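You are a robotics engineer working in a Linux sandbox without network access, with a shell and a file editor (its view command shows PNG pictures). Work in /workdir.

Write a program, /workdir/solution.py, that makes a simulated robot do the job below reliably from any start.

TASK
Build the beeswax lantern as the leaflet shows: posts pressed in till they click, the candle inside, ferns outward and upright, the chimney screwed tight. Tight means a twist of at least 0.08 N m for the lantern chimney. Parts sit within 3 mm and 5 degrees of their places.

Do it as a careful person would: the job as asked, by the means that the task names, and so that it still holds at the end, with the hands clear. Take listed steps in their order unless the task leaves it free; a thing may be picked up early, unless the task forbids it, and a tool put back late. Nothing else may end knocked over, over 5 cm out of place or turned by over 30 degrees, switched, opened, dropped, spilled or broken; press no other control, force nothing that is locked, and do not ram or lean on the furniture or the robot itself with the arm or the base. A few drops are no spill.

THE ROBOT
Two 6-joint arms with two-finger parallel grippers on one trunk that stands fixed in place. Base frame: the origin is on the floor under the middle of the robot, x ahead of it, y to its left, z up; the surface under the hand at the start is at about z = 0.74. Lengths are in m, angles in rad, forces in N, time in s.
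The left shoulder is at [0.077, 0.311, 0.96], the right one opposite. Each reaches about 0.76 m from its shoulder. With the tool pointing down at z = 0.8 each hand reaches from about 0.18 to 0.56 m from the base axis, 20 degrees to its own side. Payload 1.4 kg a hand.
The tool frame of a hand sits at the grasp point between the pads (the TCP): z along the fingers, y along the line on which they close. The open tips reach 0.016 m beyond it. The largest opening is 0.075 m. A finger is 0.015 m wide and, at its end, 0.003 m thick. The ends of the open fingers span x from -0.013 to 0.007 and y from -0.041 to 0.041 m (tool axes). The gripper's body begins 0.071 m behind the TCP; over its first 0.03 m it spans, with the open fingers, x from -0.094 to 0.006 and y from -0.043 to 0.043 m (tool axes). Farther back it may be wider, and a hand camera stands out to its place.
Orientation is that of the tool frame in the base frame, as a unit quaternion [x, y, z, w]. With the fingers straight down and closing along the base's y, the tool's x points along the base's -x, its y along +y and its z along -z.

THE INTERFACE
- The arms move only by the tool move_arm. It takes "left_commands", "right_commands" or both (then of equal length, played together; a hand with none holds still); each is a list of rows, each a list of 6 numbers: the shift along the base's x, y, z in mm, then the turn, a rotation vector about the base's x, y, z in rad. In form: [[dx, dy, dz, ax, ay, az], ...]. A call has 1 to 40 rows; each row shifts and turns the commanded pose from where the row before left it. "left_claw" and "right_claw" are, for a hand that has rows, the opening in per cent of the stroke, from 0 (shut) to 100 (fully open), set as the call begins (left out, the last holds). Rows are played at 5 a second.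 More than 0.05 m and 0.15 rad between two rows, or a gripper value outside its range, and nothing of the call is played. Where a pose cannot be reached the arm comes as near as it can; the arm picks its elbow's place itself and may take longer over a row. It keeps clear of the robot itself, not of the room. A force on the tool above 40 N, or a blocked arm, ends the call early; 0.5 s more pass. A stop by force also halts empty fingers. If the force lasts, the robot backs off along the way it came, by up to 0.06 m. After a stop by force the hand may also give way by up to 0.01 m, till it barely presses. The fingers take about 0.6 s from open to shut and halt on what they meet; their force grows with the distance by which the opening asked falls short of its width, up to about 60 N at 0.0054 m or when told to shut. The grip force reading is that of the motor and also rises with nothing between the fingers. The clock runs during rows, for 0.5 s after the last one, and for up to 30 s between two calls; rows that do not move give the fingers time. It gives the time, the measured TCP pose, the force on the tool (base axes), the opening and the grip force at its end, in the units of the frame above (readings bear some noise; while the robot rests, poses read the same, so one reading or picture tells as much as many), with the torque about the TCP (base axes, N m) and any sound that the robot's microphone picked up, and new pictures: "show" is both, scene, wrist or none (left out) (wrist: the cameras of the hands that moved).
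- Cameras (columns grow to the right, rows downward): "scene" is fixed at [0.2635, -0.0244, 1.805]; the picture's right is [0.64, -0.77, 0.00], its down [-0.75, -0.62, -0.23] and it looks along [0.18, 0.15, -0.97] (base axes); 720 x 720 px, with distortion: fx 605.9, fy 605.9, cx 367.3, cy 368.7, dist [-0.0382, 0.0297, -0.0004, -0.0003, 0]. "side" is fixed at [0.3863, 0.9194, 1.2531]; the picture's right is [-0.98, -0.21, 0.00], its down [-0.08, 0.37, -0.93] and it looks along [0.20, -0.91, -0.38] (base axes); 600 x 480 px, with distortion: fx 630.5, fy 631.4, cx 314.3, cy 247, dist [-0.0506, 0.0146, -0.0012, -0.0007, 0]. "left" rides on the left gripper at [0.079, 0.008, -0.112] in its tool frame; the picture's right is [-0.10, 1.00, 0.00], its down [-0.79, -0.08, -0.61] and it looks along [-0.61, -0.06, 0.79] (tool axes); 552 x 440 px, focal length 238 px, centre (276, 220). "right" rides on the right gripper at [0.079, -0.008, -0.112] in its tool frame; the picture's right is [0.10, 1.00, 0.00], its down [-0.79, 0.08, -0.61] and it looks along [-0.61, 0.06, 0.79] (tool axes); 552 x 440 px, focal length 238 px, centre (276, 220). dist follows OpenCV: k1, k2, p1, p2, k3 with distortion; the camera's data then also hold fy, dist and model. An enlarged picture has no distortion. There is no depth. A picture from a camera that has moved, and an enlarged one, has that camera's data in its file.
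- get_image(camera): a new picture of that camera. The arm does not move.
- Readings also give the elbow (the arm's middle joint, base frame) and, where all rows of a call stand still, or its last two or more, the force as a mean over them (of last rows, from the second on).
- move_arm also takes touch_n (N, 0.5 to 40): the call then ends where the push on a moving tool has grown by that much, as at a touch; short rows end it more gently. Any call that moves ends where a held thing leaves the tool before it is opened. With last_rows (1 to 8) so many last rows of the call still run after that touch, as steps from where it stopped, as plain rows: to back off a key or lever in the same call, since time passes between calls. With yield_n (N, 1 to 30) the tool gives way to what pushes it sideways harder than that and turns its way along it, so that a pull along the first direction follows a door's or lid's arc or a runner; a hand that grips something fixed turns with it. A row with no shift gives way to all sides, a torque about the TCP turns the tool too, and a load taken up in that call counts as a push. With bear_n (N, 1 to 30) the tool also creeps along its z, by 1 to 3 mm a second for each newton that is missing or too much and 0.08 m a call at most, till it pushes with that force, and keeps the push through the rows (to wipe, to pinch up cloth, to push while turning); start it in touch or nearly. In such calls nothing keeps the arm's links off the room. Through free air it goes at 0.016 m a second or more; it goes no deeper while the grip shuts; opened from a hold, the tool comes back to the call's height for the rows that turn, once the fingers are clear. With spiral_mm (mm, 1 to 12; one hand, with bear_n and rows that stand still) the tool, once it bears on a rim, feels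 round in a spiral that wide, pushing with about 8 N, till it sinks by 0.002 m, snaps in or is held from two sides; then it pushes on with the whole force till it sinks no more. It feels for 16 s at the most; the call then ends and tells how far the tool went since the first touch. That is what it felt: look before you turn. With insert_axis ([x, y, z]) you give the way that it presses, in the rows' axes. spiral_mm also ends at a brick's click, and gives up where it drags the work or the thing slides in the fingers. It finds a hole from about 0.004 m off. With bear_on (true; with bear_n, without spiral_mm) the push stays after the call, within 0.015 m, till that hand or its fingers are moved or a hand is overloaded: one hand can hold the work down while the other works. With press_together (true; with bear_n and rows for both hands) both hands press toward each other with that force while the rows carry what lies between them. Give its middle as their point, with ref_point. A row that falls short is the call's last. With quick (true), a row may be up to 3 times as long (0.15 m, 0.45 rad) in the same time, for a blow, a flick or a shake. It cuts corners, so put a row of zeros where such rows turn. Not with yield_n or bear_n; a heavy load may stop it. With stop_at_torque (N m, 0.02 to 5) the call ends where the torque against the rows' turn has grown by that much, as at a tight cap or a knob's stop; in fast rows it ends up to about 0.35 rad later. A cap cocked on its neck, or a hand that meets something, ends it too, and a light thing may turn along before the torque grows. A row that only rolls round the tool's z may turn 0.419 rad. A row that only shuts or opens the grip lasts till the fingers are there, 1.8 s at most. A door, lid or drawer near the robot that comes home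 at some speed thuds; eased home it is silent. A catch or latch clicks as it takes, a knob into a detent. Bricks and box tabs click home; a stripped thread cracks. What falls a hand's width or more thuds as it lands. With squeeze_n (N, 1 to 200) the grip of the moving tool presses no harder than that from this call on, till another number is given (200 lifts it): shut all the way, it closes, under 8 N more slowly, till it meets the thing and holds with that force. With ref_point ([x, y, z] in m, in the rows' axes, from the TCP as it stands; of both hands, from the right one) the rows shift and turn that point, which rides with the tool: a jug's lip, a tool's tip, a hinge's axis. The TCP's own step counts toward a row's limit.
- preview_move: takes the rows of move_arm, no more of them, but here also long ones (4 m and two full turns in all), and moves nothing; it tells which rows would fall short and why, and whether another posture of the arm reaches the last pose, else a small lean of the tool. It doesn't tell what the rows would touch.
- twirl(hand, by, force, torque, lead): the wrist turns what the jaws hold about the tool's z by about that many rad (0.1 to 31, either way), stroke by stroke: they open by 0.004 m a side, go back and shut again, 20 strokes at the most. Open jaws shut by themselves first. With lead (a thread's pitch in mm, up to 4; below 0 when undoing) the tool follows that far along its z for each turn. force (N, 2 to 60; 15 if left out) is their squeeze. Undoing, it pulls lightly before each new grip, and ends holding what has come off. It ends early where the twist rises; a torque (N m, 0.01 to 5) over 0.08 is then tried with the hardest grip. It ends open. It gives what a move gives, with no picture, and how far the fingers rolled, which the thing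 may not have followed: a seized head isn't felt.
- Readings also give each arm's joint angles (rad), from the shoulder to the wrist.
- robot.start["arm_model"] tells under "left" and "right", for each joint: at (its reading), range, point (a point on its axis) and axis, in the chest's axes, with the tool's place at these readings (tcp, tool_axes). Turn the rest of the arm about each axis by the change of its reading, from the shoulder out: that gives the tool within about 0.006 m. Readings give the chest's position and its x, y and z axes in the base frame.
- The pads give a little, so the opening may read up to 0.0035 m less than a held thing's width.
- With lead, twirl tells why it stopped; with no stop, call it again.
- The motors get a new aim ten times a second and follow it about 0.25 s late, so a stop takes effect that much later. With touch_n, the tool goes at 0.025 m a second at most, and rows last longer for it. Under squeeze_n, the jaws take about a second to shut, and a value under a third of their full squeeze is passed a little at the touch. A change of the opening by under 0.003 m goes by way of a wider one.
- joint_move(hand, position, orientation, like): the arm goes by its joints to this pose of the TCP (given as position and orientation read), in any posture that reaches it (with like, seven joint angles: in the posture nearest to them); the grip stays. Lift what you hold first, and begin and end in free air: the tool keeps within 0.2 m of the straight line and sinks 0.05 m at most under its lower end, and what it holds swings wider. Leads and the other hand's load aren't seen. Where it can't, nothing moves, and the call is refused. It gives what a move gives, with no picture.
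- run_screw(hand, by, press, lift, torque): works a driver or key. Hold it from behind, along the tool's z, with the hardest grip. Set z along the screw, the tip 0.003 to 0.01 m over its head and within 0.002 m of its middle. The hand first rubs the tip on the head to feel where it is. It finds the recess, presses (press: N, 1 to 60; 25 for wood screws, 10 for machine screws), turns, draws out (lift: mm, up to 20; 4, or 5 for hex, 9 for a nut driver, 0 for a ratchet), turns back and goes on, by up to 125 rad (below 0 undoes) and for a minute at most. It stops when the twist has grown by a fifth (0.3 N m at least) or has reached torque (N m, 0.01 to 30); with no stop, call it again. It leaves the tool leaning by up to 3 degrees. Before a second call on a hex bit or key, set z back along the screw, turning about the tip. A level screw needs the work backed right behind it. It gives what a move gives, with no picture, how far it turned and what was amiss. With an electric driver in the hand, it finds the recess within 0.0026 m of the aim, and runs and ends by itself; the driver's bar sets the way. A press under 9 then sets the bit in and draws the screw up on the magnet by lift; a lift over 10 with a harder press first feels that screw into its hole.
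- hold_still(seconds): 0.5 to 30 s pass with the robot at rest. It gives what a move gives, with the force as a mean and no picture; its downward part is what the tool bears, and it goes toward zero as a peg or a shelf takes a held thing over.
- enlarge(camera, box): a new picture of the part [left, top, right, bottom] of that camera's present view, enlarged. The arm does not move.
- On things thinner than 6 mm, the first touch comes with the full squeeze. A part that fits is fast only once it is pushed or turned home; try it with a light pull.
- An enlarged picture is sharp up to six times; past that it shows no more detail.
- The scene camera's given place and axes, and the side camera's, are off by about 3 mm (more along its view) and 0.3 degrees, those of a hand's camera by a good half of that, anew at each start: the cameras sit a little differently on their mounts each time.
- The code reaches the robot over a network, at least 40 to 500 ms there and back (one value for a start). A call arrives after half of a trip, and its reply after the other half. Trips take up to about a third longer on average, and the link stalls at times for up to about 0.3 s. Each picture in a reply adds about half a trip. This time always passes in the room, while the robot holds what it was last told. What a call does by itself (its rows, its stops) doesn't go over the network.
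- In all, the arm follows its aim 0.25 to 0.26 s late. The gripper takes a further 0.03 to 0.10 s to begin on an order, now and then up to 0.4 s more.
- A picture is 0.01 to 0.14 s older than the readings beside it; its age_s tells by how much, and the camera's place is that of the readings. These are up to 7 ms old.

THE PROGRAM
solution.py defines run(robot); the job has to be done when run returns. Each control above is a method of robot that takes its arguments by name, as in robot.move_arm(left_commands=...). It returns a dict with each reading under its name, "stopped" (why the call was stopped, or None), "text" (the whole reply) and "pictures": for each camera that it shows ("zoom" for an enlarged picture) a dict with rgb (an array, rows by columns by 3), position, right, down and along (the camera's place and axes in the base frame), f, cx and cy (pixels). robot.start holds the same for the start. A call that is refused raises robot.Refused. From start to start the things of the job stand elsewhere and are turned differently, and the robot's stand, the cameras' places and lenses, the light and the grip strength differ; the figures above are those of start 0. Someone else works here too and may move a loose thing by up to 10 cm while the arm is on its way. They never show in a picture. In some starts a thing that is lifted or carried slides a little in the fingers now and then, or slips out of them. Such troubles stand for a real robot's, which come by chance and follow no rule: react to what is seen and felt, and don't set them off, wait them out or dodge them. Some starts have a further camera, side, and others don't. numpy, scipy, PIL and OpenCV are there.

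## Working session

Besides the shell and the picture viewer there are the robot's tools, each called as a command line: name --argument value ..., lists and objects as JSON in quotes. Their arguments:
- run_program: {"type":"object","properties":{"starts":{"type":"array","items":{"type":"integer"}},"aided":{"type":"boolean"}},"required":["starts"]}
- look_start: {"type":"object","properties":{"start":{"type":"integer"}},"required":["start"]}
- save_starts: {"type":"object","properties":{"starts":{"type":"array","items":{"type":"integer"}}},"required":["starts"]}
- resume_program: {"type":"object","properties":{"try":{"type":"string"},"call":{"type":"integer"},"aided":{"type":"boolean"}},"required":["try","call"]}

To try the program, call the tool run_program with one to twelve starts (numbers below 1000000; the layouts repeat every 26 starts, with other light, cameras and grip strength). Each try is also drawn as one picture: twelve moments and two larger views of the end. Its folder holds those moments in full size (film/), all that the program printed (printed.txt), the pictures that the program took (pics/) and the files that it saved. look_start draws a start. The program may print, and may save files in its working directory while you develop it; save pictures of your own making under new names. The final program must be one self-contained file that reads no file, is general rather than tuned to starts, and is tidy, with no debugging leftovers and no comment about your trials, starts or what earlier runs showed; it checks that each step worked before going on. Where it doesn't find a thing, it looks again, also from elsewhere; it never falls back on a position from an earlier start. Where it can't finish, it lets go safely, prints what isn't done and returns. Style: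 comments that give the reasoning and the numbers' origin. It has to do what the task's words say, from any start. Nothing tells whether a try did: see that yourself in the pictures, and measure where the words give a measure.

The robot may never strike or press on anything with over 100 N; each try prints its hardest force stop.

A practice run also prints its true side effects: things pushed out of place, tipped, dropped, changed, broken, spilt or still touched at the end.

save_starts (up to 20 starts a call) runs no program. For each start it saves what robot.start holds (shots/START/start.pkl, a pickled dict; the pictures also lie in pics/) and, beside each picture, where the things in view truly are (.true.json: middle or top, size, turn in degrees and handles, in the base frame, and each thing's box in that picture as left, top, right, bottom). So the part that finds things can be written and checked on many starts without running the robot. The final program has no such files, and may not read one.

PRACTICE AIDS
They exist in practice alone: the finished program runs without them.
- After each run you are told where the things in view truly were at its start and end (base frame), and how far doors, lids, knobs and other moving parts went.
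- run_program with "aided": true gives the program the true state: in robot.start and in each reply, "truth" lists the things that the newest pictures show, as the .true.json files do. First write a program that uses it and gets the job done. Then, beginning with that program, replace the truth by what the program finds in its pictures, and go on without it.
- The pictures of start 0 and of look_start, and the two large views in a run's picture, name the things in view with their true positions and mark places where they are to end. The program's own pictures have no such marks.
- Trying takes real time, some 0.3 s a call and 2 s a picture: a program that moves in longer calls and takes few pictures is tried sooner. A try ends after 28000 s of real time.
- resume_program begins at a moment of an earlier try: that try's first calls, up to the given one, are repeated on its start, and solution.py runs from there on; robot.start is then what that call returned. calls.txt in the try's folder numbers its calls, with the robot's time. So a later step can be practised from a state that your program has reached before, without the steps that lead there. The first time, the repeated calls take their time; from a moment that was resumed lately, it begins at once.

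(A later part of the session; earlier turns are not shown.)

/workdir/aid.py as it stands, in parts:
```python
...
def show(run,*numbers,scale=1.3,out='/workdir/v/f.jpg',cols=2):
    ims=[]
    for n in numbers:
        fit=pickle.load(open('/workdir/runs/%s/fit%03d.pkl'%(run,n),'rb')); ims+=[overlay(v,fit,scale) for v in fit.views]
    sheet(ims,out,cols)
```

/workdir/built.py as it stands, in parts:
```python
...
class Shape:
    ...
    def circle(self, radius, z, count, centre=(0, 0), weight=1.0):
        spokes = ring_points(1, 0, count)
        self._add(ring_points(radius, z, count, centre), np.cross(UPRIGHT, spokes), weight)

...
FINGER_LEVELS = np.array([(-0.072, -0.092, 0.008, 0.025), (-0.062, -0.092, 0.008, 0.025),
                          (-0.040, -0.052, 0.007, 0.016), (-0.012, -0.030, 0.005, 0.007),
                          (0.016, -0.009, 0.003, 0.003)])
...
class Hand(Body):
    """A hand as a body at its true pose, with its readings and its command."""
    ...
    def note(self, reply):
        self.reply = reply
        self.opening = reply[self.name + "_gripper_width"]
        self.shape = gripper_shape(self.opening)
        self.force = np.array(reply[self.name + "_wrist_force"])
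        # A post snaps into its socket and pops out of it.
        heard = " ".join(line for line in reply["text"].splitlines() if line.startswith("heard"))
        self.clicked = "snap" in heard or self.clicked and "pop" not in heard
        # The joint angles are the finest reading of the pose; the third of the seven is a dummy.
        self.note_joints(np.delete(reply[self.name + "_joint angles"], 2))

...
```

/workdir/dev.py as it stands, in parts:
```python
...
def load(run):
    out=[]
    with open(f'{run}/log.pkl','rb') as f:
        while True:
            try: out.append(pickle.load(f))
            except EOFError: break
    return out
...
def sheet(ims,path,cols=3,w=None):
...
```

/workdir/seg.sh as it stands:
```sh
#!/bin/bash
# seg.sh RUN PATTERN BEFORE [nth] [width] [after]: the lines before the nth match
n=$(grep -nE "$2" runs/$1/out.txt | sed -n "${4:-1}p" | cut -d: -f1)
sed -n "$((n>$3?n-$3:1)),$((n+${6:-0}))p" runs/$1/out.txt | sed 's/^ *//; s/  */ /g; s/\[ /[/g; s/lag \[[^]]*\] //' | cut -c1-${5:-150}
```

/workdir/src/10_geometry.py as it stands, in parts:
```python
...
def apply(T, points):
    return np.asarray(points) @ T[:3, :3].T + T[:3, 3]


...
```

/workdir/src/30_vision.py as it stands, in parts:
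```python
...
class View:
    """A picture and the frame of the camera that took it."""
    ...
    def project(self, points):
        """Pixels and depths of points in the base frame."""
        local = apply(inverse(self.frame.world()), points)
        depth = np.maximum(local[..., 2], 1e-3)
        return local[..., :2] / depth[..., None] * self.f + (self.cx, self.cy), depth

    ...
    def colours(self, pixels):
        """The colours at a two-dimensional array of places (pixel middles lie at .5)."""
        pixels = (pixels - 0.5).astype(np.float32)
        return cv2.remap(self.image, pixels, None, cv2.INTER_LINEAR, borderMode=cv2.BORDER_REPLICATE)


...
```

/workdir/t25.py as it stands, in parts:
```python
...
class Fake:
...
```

```bash
cd /workdir; sed -n 55,330p src/30_vision.py; sed -n '/^class Shape/,$p' src/20_shapes.py | head -60
```

```text
        local = apply(inverse(self.frame.world()), points)
        depth = np.maximum(local[..., 2], 1e-3)
        return local[..., :2] / depth[..., None] * self.f + (self.cx, self.cy), depth

    def on_level(self, pixels, z):
        """Where the rays through these pixels meet the height z."""
        C = self.frame.world()
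        pixels = np.asarray(pixels, float)
        rays = np.concatenate([(pixels - (self.cx, self.cy)) / self.f, np.ones_like(pixels[..., :1])], -1)
        rays = rays @ C[:3, :3].T
        return C[:3, 3] + rays * ((z - C[2, 3]) / rays[..., 2:])

    def inside(self, pixels, margin=3):
        return ((pixels >= margin) & (pixels < (self.width - margin, self.height - margin))).all(-1)

    def edge_maps(self, scale):
        """For eight directions, how clear a colour step across each one the reduced picture has."""
        if scale not in self.maps:
            image = cv2.resize(self.image, None, fx=scale, fy=scale, interpolation=cv2.INTER_AREA)
            gx = cv2.Sobel(image, cv2.CV_32F, 1, 0, scale=1 / 8)
            gy = cv2.Sobel(image, cv2.CV_32F, 0, 1, scale=1 / 8)
            xx, yy, xy = (gx * gx).sum(2), (gy * gy).sum(2), (gx * gy).sum(2)
            total = xx + yy + 1e-6
            contrast = np.sqrt(total) / (image.mean(2) + 25)
            shares = [(math.cos(a) ** 2 * xx + math.sin(a) ** 2 * yy + math.sin(2 * a) * xy) / total
                      for a in np.arange(8) * np.pi / 8]
            maps = np.float32([contrast / (contrast + 0.15) * share ** 4 for share in shares])
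            self.maps = {scale: np.pad(maps, ((0, 0), (BORDER, BORDER), (BORDER, BORDER)), constant_values=maps.mean() * 2)}
        return self.maps[scale]

    def colours(self, pixels):
        """The colours at a two-dimensional array of places (pixel middles lie at .5)."""
        pixels = (pixels - 0.5).astype(np.float32)
        return cv2.remap(self.image, pixels, None, cv2.INTER_LINEAR, borderMode=cv2.BORDER_REPLICATE)


def camera_pose(picture):
    axes = np.column_stack([picture["right"], picture["down"], picture["along"]])
    u, _, vt = np.linalg.svd(axes)
    return pose(u @ vt, picture["position"])


def zoom(robot, camera, pixels, size, least):
    """An enlarged picture that holds the pixels and is at least `least` px wide."""
    size = np.array(size, float)
    low, high = np.clip(pixels.min(0), 0, size), np.clip(pixels.max(0), 0, size)
    half = size / 2 * min(1.0, max(((high - low + 12) / size).max(), least / size[0]))
    middle = np.clip((low + high) / 2, half, size - half)
    box = np.concatenate([middle - half, middle + half]).round().astype(int).tolist()
    return robot.enlarge(camera=camera, box=box)["pictures"]["zoom"]


def unhidden(eye, points, bodies, owner=None):
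    """Which points (base frame) no body hides from the eye."""
    seen = np.ones(len(points), bool)
    for body in bodies:
        back = inverse(body.world())
        local_eye, local = apply(back, eye), apply(back, points)
        # A body's own edges lie on its surface, so it is taken a little smaller.
        grow = -0.0002 if body is owner else body.margin
        for solid in body.shape.solids:
            seen &= ~solid.hides(local_eye, local, grow)
    return seen


class Edges:
    """The edge points of one body that one view should show."""

    def __init__(self, view, body, screens):
        self.view, self.body = view, body
        T, eye = body.world(), view.frame.world()[:3, 3]
        points, tangents, weights = body.shape.edges_from(apply(inverse(T), eye))
        world = apply(T, points)
        pixels, depth = view.project(world)
        # An edge that runs nearly along the line of sight has no direction in the picture.
        across = norm(np.cross(tangents @ T[:3, :3].T, unit(world - eye)), axis=1)
        keep = view.inside(pixels) & (depth > 0.02) & (across > 0.25)
        keep[keep] = unhidden(eye, world[keep], screens, body)
        self.points, self.tangents, self.weights = points[keep], tangents[keep], weights[keep]
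        self.found = self.pixels = self.normals = np.zeros((0, 2))
        self.strength = np.zeros(0)

    def place(self):
        T = self.body.world()
        self.world = apply(T, self.points)
        self.pixels, self.depth = self.view.project(self.world)
        ahead = self.view.project(apply(T, self.points + self.tangents * 1e-4))[0]
        along = unit(ahead - self.pixels)
        self.normals = np.c_[-along[:, 1], along[:, 0]]

    def search(self, reach):
        """Finds for each point the clearest colour step within `reach` (m) across it."""
        self.place()
        window = np.clip(reach * self.view.f / self.depth, 1.2, 30)
        half = int(window.max() * 2) + 4
        offsets = np.arange(-half, half + 1) * 0.5
        along = np.c_[self.normals[:, 1], -self.normals[:, 0]]
        line = self.pixels[:, None] + self.normals[:, None] * offsets[None, :, None]
        profile = sum(self.view.colours(line + along[:, None] * s) for s in (-2, -1, 0, 1, 2)) / 5
        step = norm(profile[:, 2:] - profile[:, :-2], axis=2)
        # A step counts relative to the brightness round it, so that dark parts keep their edges.
        contrast = (step / (profile[:, 1:-1].mean(2) + 25))[:, 1:-1]
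        offsets = offsets[2:-2]
        left, middle, right = step[:, :-2], step[:, 1:-1], step[:, 2:]
        peak = (middle >= left) & (middle > right) & (abs(offsets) <= window[:, None])
        clear = contrast / (contrast + 0.12)
        merit = np.where(peak, clear * np.exp(-0.5 * (offsets / window[:, None] * 1.3) ** 2), 0)
        best, rows = merit.argmax(1), np.arange(len(merit))
        a, b, c = left[rows, best], middle[rows, best], right[rows, best]
        offset = offsets[best] + 0.25 * np.clip((a - c) / np.minimum(a - 2 * b + c, -1e-6), -1, 1)
        self.found = self.pixels + self.normals * offset[:, None]
        self.strength = np.where(merit[rows, best] > 0, np.clip(contrast[rows, best] / 0.1 - 0.25, 0, 1), 0)
        self.window = window

    def misses(self):
        return ((self.found - self.pixels) * self.normals).sum(1)

    def close(self):
        return abs(self.misses()) < np.maximum(0.8, 0.0004 * self.view.f / self.depth)

    def slopes(self, frames):
        """How each point moves across its edge as each free frame is nudged."""
        C = self.view.frame.world()
        flat = (self.pixels - (self.view.cx, self.view.cy)) / self.view.f
        push = np.c_[self.normals, -(self.normals * flat).sum(1)] * (self.view.f / self.depth)[:, None]
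        push = push @ C[:3, :3].T
        J = np.zeros((len(push), 6 * len(frames)))
        for k, frame in enumerate(frames):
            sign = (frame in self.body.lineage()) - (frame in self.view.frame.lineage())
            if sign:
                T = frame.world()
                own = push @ T[:3, :3]
                J[:, 6 * k:6 * k + 6] = sign * np.c_[own, np.cross(apply(inverse(T), self.world), own)]
        return J


def direction_bins(normals):
    return np.round(np.arctan2(normals[:, 1], normals[:, 0]) / (np.pi / 8)).astype(int) % 8


class Fit:
    """Moves frames till the bodies' edges lie on those in the views.

    `free` tells for each frame that may move how sure its present pose is:
    the standard deviations of three shifts and three turns in its own axes,
    or their covariance. `screens` are further bodies that may hide edges.
    """

    def __init__(self, views, bodies, screens, free):
        self.views, self.bodies = list(views), list(bodies)
        self.screens = self.bodies + [s for s in screens if s not in self.bodies]
        self.frames = list(free)
        self.spreads = [np.diag(np.square(s)) if np.ndim(s) == 1 else s for s in free.values()]
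        self.expected = [f.T for f in self.frames]
        self.prior = block_diag(*[np.linalg.inv(s) for s in self.spreads])
        self.information = self.prior
        self.sets = []

    def visible(self, views, bodies):
        sets = [Edges(view, body, self.screens) for view in views for body in bodies]
        return [edges for edges in sets if len(edges.points)]

    def refine(self, reaches=(0.004, 0.0025, 0.0015, 0.001, 0.0007)):
        """Gauss-Newton steps, with the edges sought within an ever shorter reach (m)."""
        for stage, reach in enumerate(reaches):
            if stage % 2 == 0:
                self.sets = self.visible(self.views, self.bodies)
            for edges in self.sets:
                edges.search(reach)
            for _ in range(3):
                H, g = self.prior, -self.prior @ np.concatenate([self.change(f) for f in self.frames])
                for edges in self.sets:
                    edges.place()
                    miss = edges.misses()
                    # Cauchy weights drop the points that caught a foreign edge.
                    weight = edges.weights * edges.strength / (1 + (miss / (0.35 * edges.window)) ** 2)
                    # Errors along one edge go together, so a point counts as if 1 px off.
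                    weight = weight / np.maximum(1.0, 0.3 * edges.window) ** 2
                    J = edges.slopes(self.frames)
                    H = H + J.T @ (J * weight[:, None])
                    g = g + J.T @ (miss * weight)
                self.information = H
                for frame, step in zip(self.frames, np.linalg.solve(H, g).reshape(-1, 6)):
                    frame.T = frame.T @ nudge(step)
        for edges in self.sets:
            edges.place()
        return self

    def change(self, frame):
        return step_of(inverse(self.expected[self.frames.index(frame)]) @ frame.T)

    def doubt(self, frame):
        k = 6 * self.frames.index(frame)
        return np.linalg.inv(self.information)[k:k + 6, k:k + 6]

    def undo(self):
        for frame, T in zip(self.frames, self.expected):
            frame.T = T

    def support(self, bodies=None, level=False):
        """The share of the expected edge points (or of those on level edges) that were found, and their number."""
        hits = total = 0.0
        for edges in self.sets:
            if edges.body in (bodies or self.bodies):
                weights = edges.weights * (1 - level * abs(edges.tangents[:, 2]))
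                hits += (weights * edges.strength * edges.close()).sum()
                total += weights.sum()
        return hits / max(total, 1e-9), total

    def seek(self, frame, bodies, tries, grain):
        """Likely poses of a frame that is too far off for `refine`, best first.

        Poses are drawn from the frame's spread. Each one's edges are slid across
        the first view, reduced to `grain` m a pixel, to where they match best.
        """
        view, start, spread = self.views[0], frame.T, self.spreads[self.frames.index(frame)]
        sets = self.visible([view], bodies)
        if not sets:
            return [start]
        for edges in sets:
            edges.place()
        scale = min(1.0, math.ceil(np.median(np.concatenate([e.depth for e in sets])) / view.f / grain * 20) / 20)
        root, prior = np.linalg.cholesky(spread), np.linalg.inv(spread)
        sway = np.concatenate([norm(e.slopes([frame]) @ root, axis=1) for e in sets])
        reach = int(np.clip(2.5 * np.percentile(sway, 80) * scale, 3, BORDER // 2))
        windows = np.lib.stride_tricks.sliding_window_view(view.edge_maps(scale), (2 * reach + 1,) * 2, axis=(1, 2))
        weights = np.concatenate([e.weights for e in sets]).astype(np.float32)
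        home = np.vstack([e.pixels for e in sets]).mean(0)
        chance = np.random.default_rng(0)
        chosen = chance.permutation(len(weights))[:400]
        found = []
        for attempt in range(tries):
            drawn = root @ chance.normal(size=6) * (attempt > 0)
            frame.T = start @ nudge(drawn)
            for edges in sets:
                edges.place()
            pixels, normals = np.vstack([e.pixels for e in sets]), np.vstack([e.normals for e in sets])
            recentre = home - pixels.mean(0)
            corner = np.floor((pixels[chosen] + recentre) * scale).astype(int) + BORDER - reach
            corner = np.clip(corner, 0, np.array(windows.shape[2:0:-1]) - 1)
            score = np.tensordot(weights[chosen], windows[direction_bins(normals[chosen]), corner[:, 1], corner[:, 0]], 1)
            row, column = np.unravel_index(score.argmax(), score.shape)
            slide = recentre + (np.array([column, row]) - reach) / scale
            # The pose that the spread makes likeliest among those that slide the edges so.
            J = np.vstack([e.slopes([frame]) for e in sets]) * scale * 0.3
            change = np.linalg.solve(J.T @ J + prior, J.T @ (normals @ slide) * scale * 0.3 - prior @ drawn)
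            found.append((score.max(), (pixels.mean(0) + slide) * scale, frame.T @ nudge(change)))
        frame.T = start
        found.sort(key=lambda item: -item[0])
        best = []
        for item in found:
            if len(best) < 3 and item[0] >= 0.8 * found[0][0] and all(norm(item[1] - b[1]) > 2.5 for b in best):
                best.append(item)
        return [item[2] for item in best]

    def locate(self, frame, tries=30, grain=0.001):
        """Seeks a frame, refines from its present pose and from each likely one, and keeps the best outcome."""
        before = [f.T for f in self.frames]
        moving = [b for b in self.bodies if (frame in b.lineage()) != (frame in self.views[0].frame.lineage())]
        outcomes = []
        for guess in [frame.T] * (tries > 1) + self.seek(frame, moving, tries, grain):
            for f, T in zip(self.frames, before):
                f.T = T
            frame.T = guess
            share, count = self.refine().support(moving)
            outcomes.append((share * count, self.sets, self.information, [f.T for f in self.frames]))
        _, self.sets, self.information, poses = max(outcomes, key=lambda outcome: outcome[0])
        for f, T in zip(self.frames, poses):
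            f.T = T
        for edges in self.sets:
            edges.place()
        return self


class Shape:
    """Edges as points with their direction, round flanks, solids, and bounds to keep clear of."""

    def __init__(self):
        self.points = np.zeros((0, 3))
        self.tangents = np.zeros((0, 3))
        self.weights = np.zeros(0)
        self.flanks = []
        self.solids = []
        self.bounds = []

    def bound(self, x, y, z, T=np.eye(4)):
        ends = np.array([x, y, z], float)
        self.bounds.append((T @ shift(*ends.mean(1)), abs(ends[:, 1] - ends[:, 0]) / 2))
        return self

    def skin(self, spacing=0.012):
        """Points spread over the surfaces of the bounds."""
        points = []
        for T, half in self.bounds:
            grid = np.array(list(itertools.product(*[np.linspace(-h, h, math.ceil(2 * h / spacing) + 1) for h in half])))
            points.append(apply(T, grid[(abs(grid) >= half - 1e-9).any(1)]))
        return np.vstack(points)

    def _add(self, points, tangents, weight):
        self.points = np.vstack([self.points, points])
        self.tangents = np.vstack([self.tangents, np.broadcast_to(tangents, points.shape)])
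        self.weights = np.append(self.weights, np.broadcast_to(weight, len(points)))

    def line(self, a, b, spacing, weight=1.0):
        a, b = np.asarray(a, float), np.asarray(b, float)
        count = max(1, round(norm(b - a) / spacing))
        self._add(a + np.outer((np.arange(count) + 0.5) / count, b - a), unit(b - a), weight)

    def rectangle(self, x, y, z, spacing, weight=1.0):
        corners = [(x[0], y[0], z), (x[1], y[0], z), (x[1], y[1], z), (x[0], y[1], z)]
        for k in range(4):
            self.line(corners[k - 1], corners[k], spacing, weight)

    def circle(self, radius, z, count, centre=(0, 0), weight=1.0):
        spokes = ring_points(1, 0, count)
        self._add(ring_points(radius, z, count, centre), np.cross(UPRIGHT, spokes), weight)

    def box(self, x, y, z, spacing, foot=1.0):
        """A block with its edges; `foot` weighs those that a shadow may blur."""
        self.solids.append(block(x, y, z))
        self.rectangle(x, y, z[1], spacing)
        if foot:
            self.rectangle(x, y, z[0], spacing, foot)
        for cx, cy in itertools.product(x, y):
            self.line((cx, cy, z[0]), (cx, cy, z[1]), spacing)

    def flank(self, radius, z0, z1, count):
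        """An upright cylinder's two outlines, which depend on the viewpoint."""
        self.flanks.append((np.eye(4), radius, z0 + (np.arange(count) + 0.5) / count * (z1 - z0)))

    def include(self, other, T):
        self._add(apply(T, other.points), other.tangents @ T[:3, :3].T, other.weights)
        self.flanks += [(T @ F, radius, heights) for F, radius, heights in other.flanks]
        self.solids += [solid.moved(T) for solid in other.solids]
```

```bash
cd /workdir; ls runs/046_start490/pics | head -8; python3 - <<'E'
import cv2,glob,numpy as np
from lib import sheet
ims=[]
for r in ('046_start490','046_start495','046_start508','046_start509','046_start510','046_start514'):
    f=sorted(glob.glob('runs/%s/pics/*_right.png'%r))[0]
    im=cv2.imread(f)[170:340,190:370]; im=cv2.resize(im,None,fx=2.4,fy=2.4,interpolation=cv2.INTER_CUBIC); cv2.putText(im,r,(5,20),0,.6,(0,0,255),2); ims.append(im)
sheet(ims,'v/a.jpg',3)
E
```

```text
000_left.json
000_left.png
000_right.json
000_right.png
000_scene.json
000_scene.png
000_side.json
000_side.png
```

View /workdir/v/a.jpg

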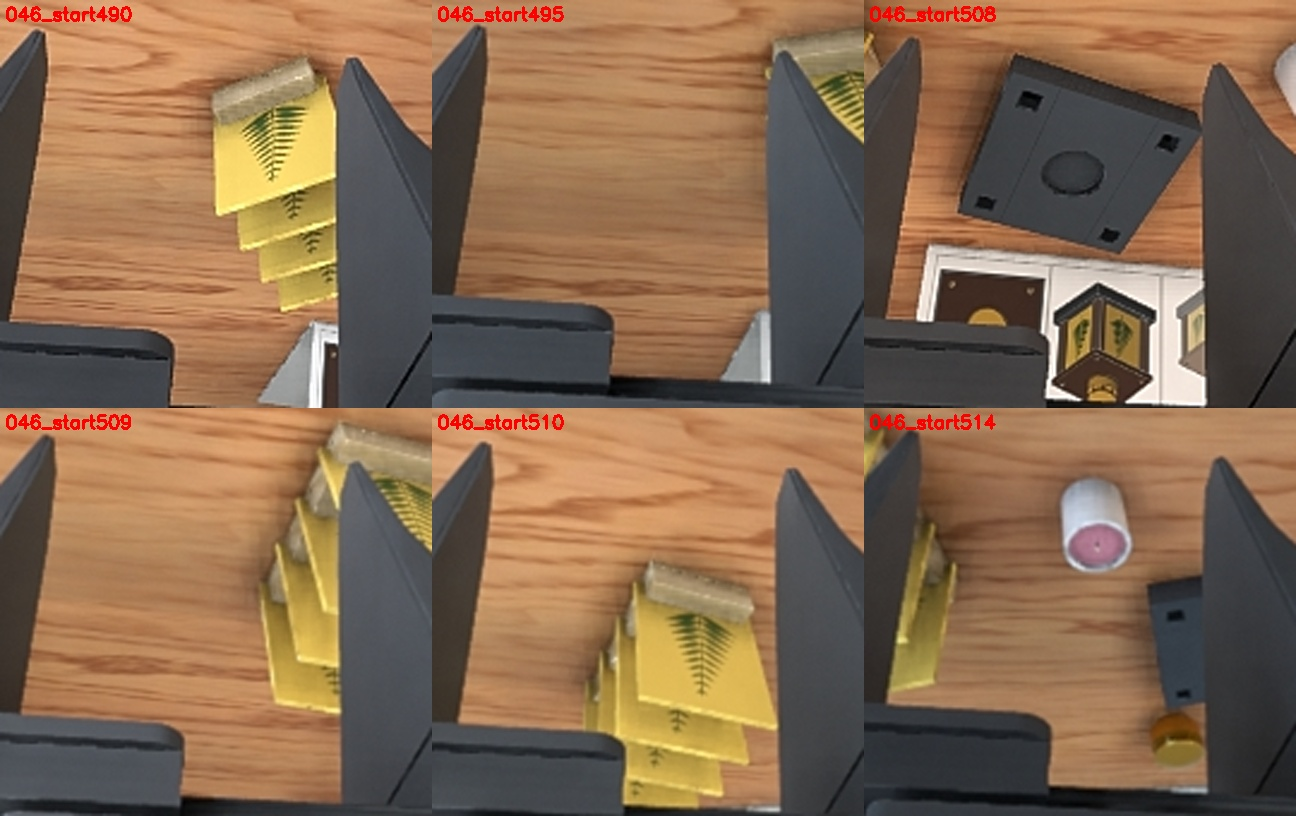

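```bash
cd /workdir; cat > t65.py <<'E'
from t25 import *
ims=[]
for name in ('left','right'):
    acc=[]
    for i in range(80):
        f=Fake(i); acc.append(f.start['pictures'][name]['rgb'].astype(np.float32))
    m=np.median(acc,0); np.save('/tmp/mean_%s.npy'%name,m)
    h=Hand(f,name); v=View(f.start['pictures'][name],h.camera)
    S=3; im=cv2.resize(m[170:440,110:440,::-1].astype(np.uint8),None,fx=S,fy=S,interpolation=cv2.INTER_CUBIC)
    im=np.clip(im*1.5,0,255).astype(np.uint8)
    for s in (-1,1):
        for z,x0,x1,t in FINGER_LEVELS:
            for p,c in (((x0,s*.0375,z),(0,0,255)),((x1,s*.0375,z),(0,255,0)),((x1,s*(.0375+t),z),(255,0,0))):
                px=(v.project(apply(h.T,np.array([p])))[0][0]-(110,170))*S
                cv2.circle(im,tuple(map(int,px)),3,c,-1)
    ims.append(im)
cv2.imwrite('v/a.jpg',ims[1])
E
python3 t65.py; sed -n 203,601p runs/046_start514/out.txt | grep -E "TROUBLE|fit .*post |pinch|claw 0.000|put_down|> insert|> take" | sed 's/^ *//; s/  */ /g; s/\[ /[/g; s/lag \[[^]]*\] //' | uniq | cut -c1-150 | head -60
```

```text
> take(left,post,grip(tilt 22)) #137
fit 28 locate post holder 0.96/108 post 0.86/604 | hand [-0.5, 0.8, 0.5, -0.5, 0.4, 2.1] post holder [1.5, -0.6, 0.0, 0.3, 0.1, 11.6] post [-0.7, 0.1,
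fit 29 locate post holder 0.97/112 post 0.88/611 | hand [-0.1, -0.2, -0.3, 0.3, 0.2, -0.0] post holder [-0.3, 0.0, -0.1, 0.3, 0.2, 0.8] post [-0.0, 0.
> pinch(left,post,grip(tilt 22)) #149
#150 l claw 0.000 [480.9 334.3 855.8] F [-1.8 0.4 1.8] w 0.0173 52.2 
> insert(left,.,0.012,(0.0006,0.0006,0.0015,0.012,0.012,0.02),0.028) #151
!! TROUBLE the post slipped out of the fingers
fit 30 locate post holder 0.89/120 post 0.56/605 | post holder [0.9, -0.1, 0.0, 1.5, 0.6, 5.8] post [-0.6, -0.4, -1.3, 1.2, -3.7, 0.5] hand [0.9, 2.1,
fit 31 locate base 0.95/54 post 0.37/339 | base [-0.0, -0.0, 0.0, -0.2, 1.2, 2.2] post [-0.1, 0.1, -6.2, -4.5, -3.4, -1.0] hand [1.6, 0.2, 0.8, 0.3, 5
fit 32 locate post 0.37/268 | hand [-0.2, 0.3, 0.7, -1.0, 1.2, 0.9] post [-3.1, 4.3, -3.9, 11.7, 36.9, -6.9]
fit 33 locate post 0.86/280 | hand [2.2, -0.2, 1.8, 0.0, 0.6, 3.2] post [-18.8, -1.5, 0.4, -14.8, 154.7, 6.0]
fit 34 refine post 0.86/278 | post [-0.5, 0.7, -0.1, 5.4, 4.2, 3.4]
fit 35 refine post 0.75/282 | post [0.2, 0.2, -0.2, -5.0, 3.4, -0.9]
!! TROUBLE the post can't be brought to its place
fit 36 locate post holder 0.90/118 post 0.55/604 | post holder [0.8, -0.1, 0.0, 1.4, 0.5, 6.9] post [-0.6, -0.4, -1.0, 0.1, -3.7, 0.9] hand [0.7, 1.8,
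fit 37 locate base 0.94/49 post 0.36/338 | base [0.0, -0.1, -0.0, -0.3, 1.5, 2.0] post [-0.1, 0.1, -4.9, -8.6, -7.0, -0.4] hand [-0.2, -0.1, 0.3, 2.1,
fit 38 locate post 0.33/274 | hand [0.7, 0.3, 0.4, -0.6, 0.9, 1.0] post [-4.6, -2.9, -1.1, 12.1, 21.9, -2.7]
fit 39 locate post 0.87/276 | hand [1.8, -0.1, 1.5, -0.1, 0.3, 2.6] post [-17.1, -1.7, -0.3, -11.7, 153.1, 6.1]
fit 40 refine post 0.88/276 | post [-0.5, 0.7, -0.1, 4.8, 3.7, 3.4]
fit 41 refine post 0.76/282 | post [0.2, 0.1, -0.2, -6.1, 4.2, -0.7]
!! TROUBLE the post can't be brought to its place
fit 42 locate post holder 0.89/120 post 0.54/619 | post holder [0.7, -0.1, 0.0, 1.5, 0.6, 6.6] post [-0.5, -0.0, 1.3, 9.0, -3.4, -3.3] hand [0.7, 1.8,
fit 43 locate base 0.93/46 post 0.34/343 | base [0.2, -0.9, 0.0, -0.3, -0.1, 5.6] post [0.1, -0.0, -5.4, -2.8, -0.9, 1.0] hand [-0.4, -0.9, 1.5, 2.8, 
fit 44 locate post 0.29/260 | post [0.8, 0.5, -1.2, -12.2, -9.7, -0.7]
fit 45 locate post 0.73/241 | hand [1.4, 1.1, 1.5, -1.5, 0.6, 3.4] post [-15.9, -2.5, -11.1, -15.4, 147.6, 2.0]
fit 46 refine post 0.70/258 | post [-1.4, 1.7, -0.1, 13.7, 11.2, 3.4]
fit 47 refine post 0.71/258 | post [-1.7, -2.0, -0.1, -7.7, 7.3, -4.0]
!! TROUBLE the post can't be brought to its place
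fit 48 locate post holder 0.89/119 post 0.54/604 | post holder [1.0, -0.1, 0.0, 1.4, 0.7, 5.5] post [-0.5, -0.3, -0.4, 2.0, -5.3, -2.6] hand [0.9, 2.1
fit 49 locate base 0.48/46 post 0.27/342 | base [-0.6, -0.3, 0.0, 0.3, -2.0, -4.0] post [0.6, -0.6, -4.9, 9.8, 12.5, 3.4] hand [-0.2, -1.7, -0.8, -1.8
fit 50 locate post 0.34/260 | hand [0.5, 0.2, -0.3, 0.7, -1.3, 0.4] post [-0.4, -6.6, -0.1, -31.9, -6.9, 10.5]
fit 51 locate post 0.28/260 | hand [-0.7, -0.2, -0.1, -0.1, 0.0, -1.0] post [3.6, 5.3, -1.0, 27.4, -36.0, -2.7]
fit 52 locate post 0.34/262 | hand [-1.1, 3.2, 0.8, -4.4, -2.6, 7.2] post [-7.0, 20.2, -0.3, -0.2, 4.3, 181.4]
!! TROUBLE the post is not where it was
fit 53 locate post 0.59/128 | hand [-0.9, -0.2, 0.5, 0.0, -1.1, -0.8] post [-2.7, 10.5, -1.4, -1.1, -83.4, 3.0]
fit 54 locate post 0.60/135 | hand [-0.7, -0.8, 0.5, 0.2, -0.3, -1.1] post [-3.3, 11.2, 5.6, 10.5, -75.7, -0.8]
fit 55 locate post 0.38/209 | hand [0.2, -0.7, -0.3, -1.9, 2.1, -14.9] post [-14.2, 14.9, 0.0, 6.2, -4.3, 15.6]
fit 56 refine post 0.58/136 | post [-2.4, 1.7, 0.4, 7.5, 8.3, 1.6]
fit 57 refine post 0.43/206 | post [-0.8, -0.7, -1.1, 34.8, -62.2, -3.5]
> take(left,post,grip(tilt 42)) #247
fit 58 locate post 0.26/168 | post [-1.5, -0.4, 0.6, 13.0, -12.6, 0.2]
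fit 59 locate post 0.62/180 | hand [-0.4, -2.3, 0.1, 0.2, -1.1, -3.8] post [-1.1, 14.3, -0.1, 154.4, -28.8, -17.1]
fit 60 locate post 0.27/152 | hand [0.2, 0.1, -0.0, 1.4, 0.1, -1.9] post [12.5, -3.8, 0.0, 2.3, 0.2, -134.0]
fit 61 locate post 0.54/192 | hand [-0.7, -0.2, 0.2, 2.0, -0.5, -2.0] post [-2.4, 0.7, -0.4, 5.3, 18.0, 2.3]
fit 62 locate post 0.54/192 | hand [-0.7, -0.2, 0.2, 2.0, -0.5, -1.9] post [-2.4, 0.7, -0.4, 5.3, 17.7, 2.8]
fit 63 locate post 0.56/192 | hand [-0.2, -0.1, 0.0, 2.5, -0.4, -2.8] post [-1.7, 0.6, -0.0, 3.7, 0.2, 4.4]
> pinch(left,post,grip(tilt 42)) #258
#259 l claw 0.000 [446.1 36.9 766.1] F [-0.4 -0.9 -0.6] w 0.0175 52.4 
> insert(left,.,0.012,(0.0006,0.0006,0.0015,0.012,0.012,0.02),0.028) #261
fit 64 locate base 0.75/263 post 0.97/149 | hand [-1.6, 0.0, -0.3, 1.9, -2.9, -5.0] base [-0.1, -0.0, -0.0, -0.4, 0.2, 1.1]
fit 65 locate base 0.85/86 post 0.79/120 | hand [0.3, -0.0, 0.4, 0.6, -0.0, -0.6] base [-0.2, -0.5, 0.0, 0.1, 0.3, -4.2]
fit 66 locate post 0.25/165 | post [2.5, -0.1, -1.5, -0.0, -23.3, 0.3]
fit 67 locate post 0.24/325 | post [-2.3, 0.0, 2.7, -0.5, -15.5, -0.0]
fit 68 locate post 0.25/167 | post [1.4, -0.3, -1.5, -3.3, -19.2, 1.2]
fit 69 locate post 0.33/333 | post [-21.3, -0.6, 13.3, -6.8, 230.4, 1.5]
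!! TROUBLE the post has moved in the fingers
> insert(left,.,0.012,(0.0006,0.0006,0.0015,0.012,0.012,0.02),0.028) #276
fit 70 locate base 0.77/256 post 0.97/148 | hand [-1.8, 0.0, -0.3, 2.1, -3.5, -5.8] base [0.4, 0.5, -0.0, -0.5, 0.2, -0.3]
fit 71 locate base 0.85/86 post 0.78/120 | hand [0.4, -0.1, 0.4, 0.5, -0.6, -0.7] base [-0.9, -0.6, 0.0, -0.1, 0.3, -1.7]
fit 72 locate post 0.25/167 | post [-12.5, -0.1, 4.1, -0.5, 92.8, 0.1]
```

View /workdir/v/a.jpg

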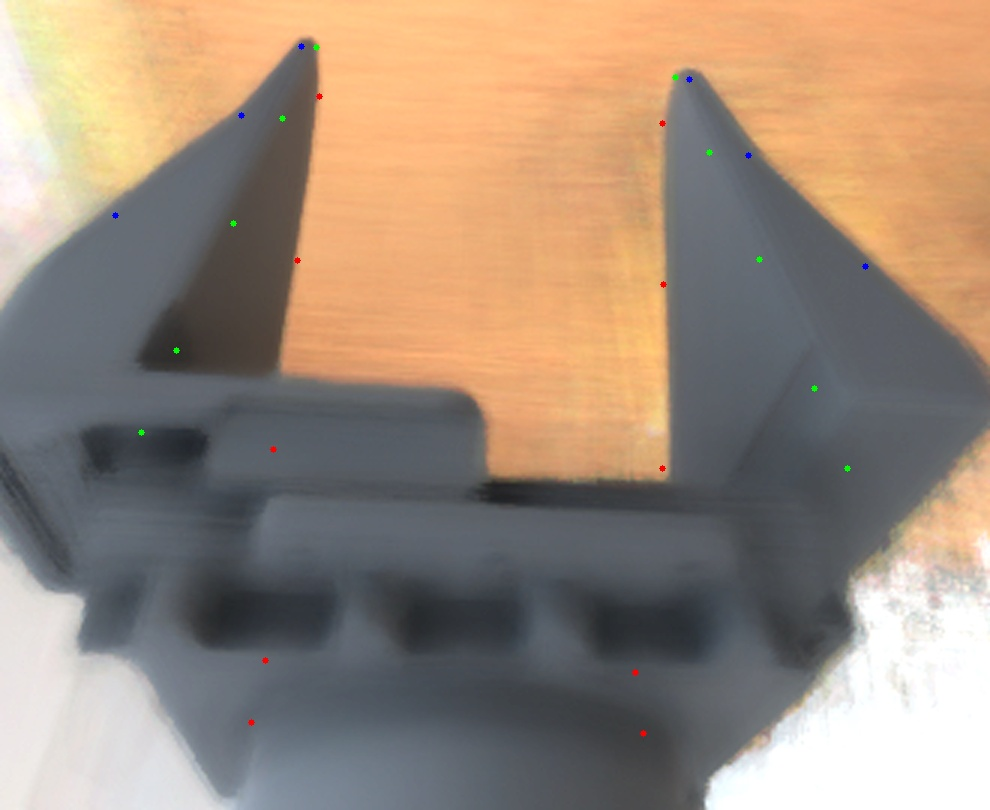

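```bash
cd /workdir; cat > t66.py <<'E'
from t25 import *
f=Fake(0)
def edge(v,h,p,d,R=0.004):
    s=np.arange(-R,R,0.00005); P=np.array(p)+np.outer(s,d)
    c=v.colours(v.project(apply(h.T,P))[0][None])[0][:,0]
    mid=(np.percentile(c,5)+np.percentile(c,95))/2; k=np.argmin(abs(c-mid)); return s[k]
res={}
for name in ('left','right'):
    h=Hand(f,name); pic=dict(f.start['pictures'][name],rgb=np.load('/tmp/mean_%s.npy'%name)); v=View(pic,h.camera)
    print(name,np.mean([Fake(i).start[name+'_gripper_width'] for i in range(0,80,4)]),np.std([Fake(i).start[name+'_gripper_width'] for i in range(0,80,4)]),{Fake(i).start['pictures'][name]['f'] for i in range(0,80,9)})
    for s in (-1,1):
        for z in (0.016,0.012,0.004,-0.004,-0.012,-0.02,-0.03,-0.04,-0.046,-0.05):
            x0,x1,t=(np.interp(z,FINGER_LEVELS[:,0],c) for c in FINGER_LEVELS.T[1:])
            res.setdefault(('out',z,round(x1,4)),[]).append(t+edge(v,h,(x1,s*(.0375+t),z),(0,s,0)))
            if z>-0.035: res.setdefault(('in',z,round(x0,4)),[]).append(edge(v,h,(x0,s*.0375,z),(0,s,0)))
        res.setdefault(('tip',),[]).append(0.016+edge(v,h,(0.003,s*.0395,0.016),(0,0,1),0.008))
        res.setdefault(('tipx',),[]).append(0.003+edge(v,h,(0.003,s*.0395,0.016),(1,0,0),0.005))
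for k in sorted(res): print(k,(np.array(res[k])*1000).round(2),round(np.mean(res[k])*1000,2))
E
python3 t66.py
```

```text
left 0.075055 0.0002011839953873097 {238.0}
right 0.07501499999999998 0.0001492481155659948 {238.0}
('in', -0.03, np.float64(-0.0441)) [1.25 1.05 0.95 1.2 ] 1.11
('in', -0.02, np.float64(-0.0363)) [0.8 0.3 0.8 0.9] 0.7
('in', -0.012, np.float64(-0.03)) [ 0.65 -0.1   0.6   0.6 ] 0.44
('in', -0.004, np.float64(-0.024)) [ 0.6  -0.05  0.35  0.45] 0.34
('in', 0.004, np.float64(-0.018)) [ 0.4   0.05  0.2  -0.  ] 0.16
('in', 0.012, np.float64(-0.012)) [0.8  0.1  0.35 0.45] 0.42
('in', 0.016, np.float64(-0.009)) [0.8 0.2 0.4 0.8] 0.55
('out', -0.05, np.float64(0.0075)) [22.64 21.69 21.39 21.94] 21.92
('out', -0.046, np.float64(0.0073)) [21.1  20.7  20.25 20.45] 20.63
('out', -0.04, np.float64(0.007)) [18.8  18.6  18.   18.15] 18.39
('out', -0.03, np.float64(0.0063)) [15.74 15.34 15.04 14.84] 15.24
('out', -0.02, np.float64(0.0056)) [12.57 11.82 11.62 11.62] 11.91
('out', -0.012, np.float64(0.005)) [9.85 9.   8.6  9.4 ] 9.21
('out', -0.004, np.float64(0.0044)) [8.66 7.76 7.11 8.46] 7.99
('out', 0.004, np.float64(0.0039)) [7.41 6.51 6.06 7.51] 6.88
('out', 0.012, np.float64(0.0033)) [6.47 5.52 4.97 0.02] 4.25
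('out', 0.016, np.float64(0.003)) [ 6.45  0.25 -0.05  6.55] 3.3
('tip',) [19.6  19.6  19.25 19.05] 19.37
('tipx',) [5.7  5.45 4.85 5.35] 5.34
```

```bash
cd /workdir; python3 -c "
from aid import *
show('046_start514',33,53,63,67,scale=0.8,cols=4)"; ./seg.sh 046_start514 "post slipped" 5 1 260; grep -n "thud" runs/046_start514/out.txt | cut -c1-20;  sed -n 572,603p runs/046_start514/out.txt | sed 's/^ *//; s/  */ /g; s/\[ /[/g; s/lag \[[^]]*\] //' | cut -c1-150
```

```text
#150 l claw 0.000 [480.9 334.3 855.8] F [-1.8 0.4 1.8] w 0.0173 52.2 
#151 l [479.3 333.9 880.7] F [-0.5 -0.1 -1.4] w 0.0173 52.3 
= (left,.)
> insert(left,.,0.012,(0.0006,0.0006,0.0015,0.012,0.012,0.02),0.028) #151
> travel(left,[439 -25 901]) #151
!! TROUBLE the post slipped out of the fingers
601:    #299 l claw 
!! TROUBLE the post has moved in the fingers
GAVE UP the post has moved in the fingers
> clear_hands() #284
> withdraw(left) #284
#285 l [437.8 -24.6 904.3] F [-0.3 -0.2 -1.9] w 0.0174 52.6 
> put_down(left) #285
> insert(left,.,0.012,(0.0008,0.0006,0.0015,0.02,0.02,0.015),0.028) #285
> travel(left,[481 335 895]) #285
#286 l [480.3 336.1 893.8] F [0. -0.5 0.9] w 0.0174 52.1 
> vantage(right,[481 334 760],.,.,.,0.75) #287
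> travel(right,[446 124 854]) #287
#288 r claw 0.075 [444. 122.9 851.7] F [-0.9 -1.9 1.3] w 0.0752 0.0 
= True
> sight(left,.,0.012) #289
fit 76 locate post holder 0.68/175 post 0.89/329 | hand [-2.8, -0.8, -1.3, 5.5, -3.4, -6.8] post holder [-1.5, 1.0, -0.1, -1.0, 2.4, 17.3]
fit 77 locate post holder 0.97/41 post 0.87/281 | hand [0.2, 0.0, 0.6, 0.5, 1.2, -0.5] post holder [0.7, -1.6, 0.0, 0.3, 0.2, -8.0]
fit 78 locate post 0.23/156 | post [4.2, -0.1, 4.2, 0.1, -39.8, 0.1]
fit 79 locate post 0.29/308 | post [-0.4, -0.0, 0.4, 0.1, 7.8, -0.0]
fit 80 locate post 0.32/153 | post [-2.3, -6.8, 2.4, -7.3, 9.0, -4.9]
fit 81 locate post 0.31/306 | post [0.4, -0.6, -0.3, -6.9, -23.0, -6.5]
!! TROUBLE the post has moved in the fingers
!! TROUBLE the post has moved in the fingers
!! TROUBLE the post has moved in the fingers
> withdraw(right) #293
> travel(left,[252 461 1020]) #293
#294 l [250.7 459.9 1019.6] F [0.4 -0.3 -1.9] w 0.0174 52.3 
#297 l [223.2 437.1 913.8] F [0.5 0.6 -0.6] w 0.0174 52.2 ["left hand out of reach, approached as far as the arm can: row 20 (row 20: the arm would me
> let_go(left,grip(tilt 42)) #297
#298 l [223.2 437.1 913.8] F [-0.1 -1. -0.1] w 0.0174 52.0 
#299 l claw 0.027 [223.2 437.1 913.8] F [0.6 0.2 0. ] w 0.0263 0.0 ['heard: thud, thud, thud']
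#300 l [222.9 436.2 960.4] F [-0.4 -0.3 -2.5] w 0.0263 0.1 
> travel(right,[252 -461 1020]) #300
```

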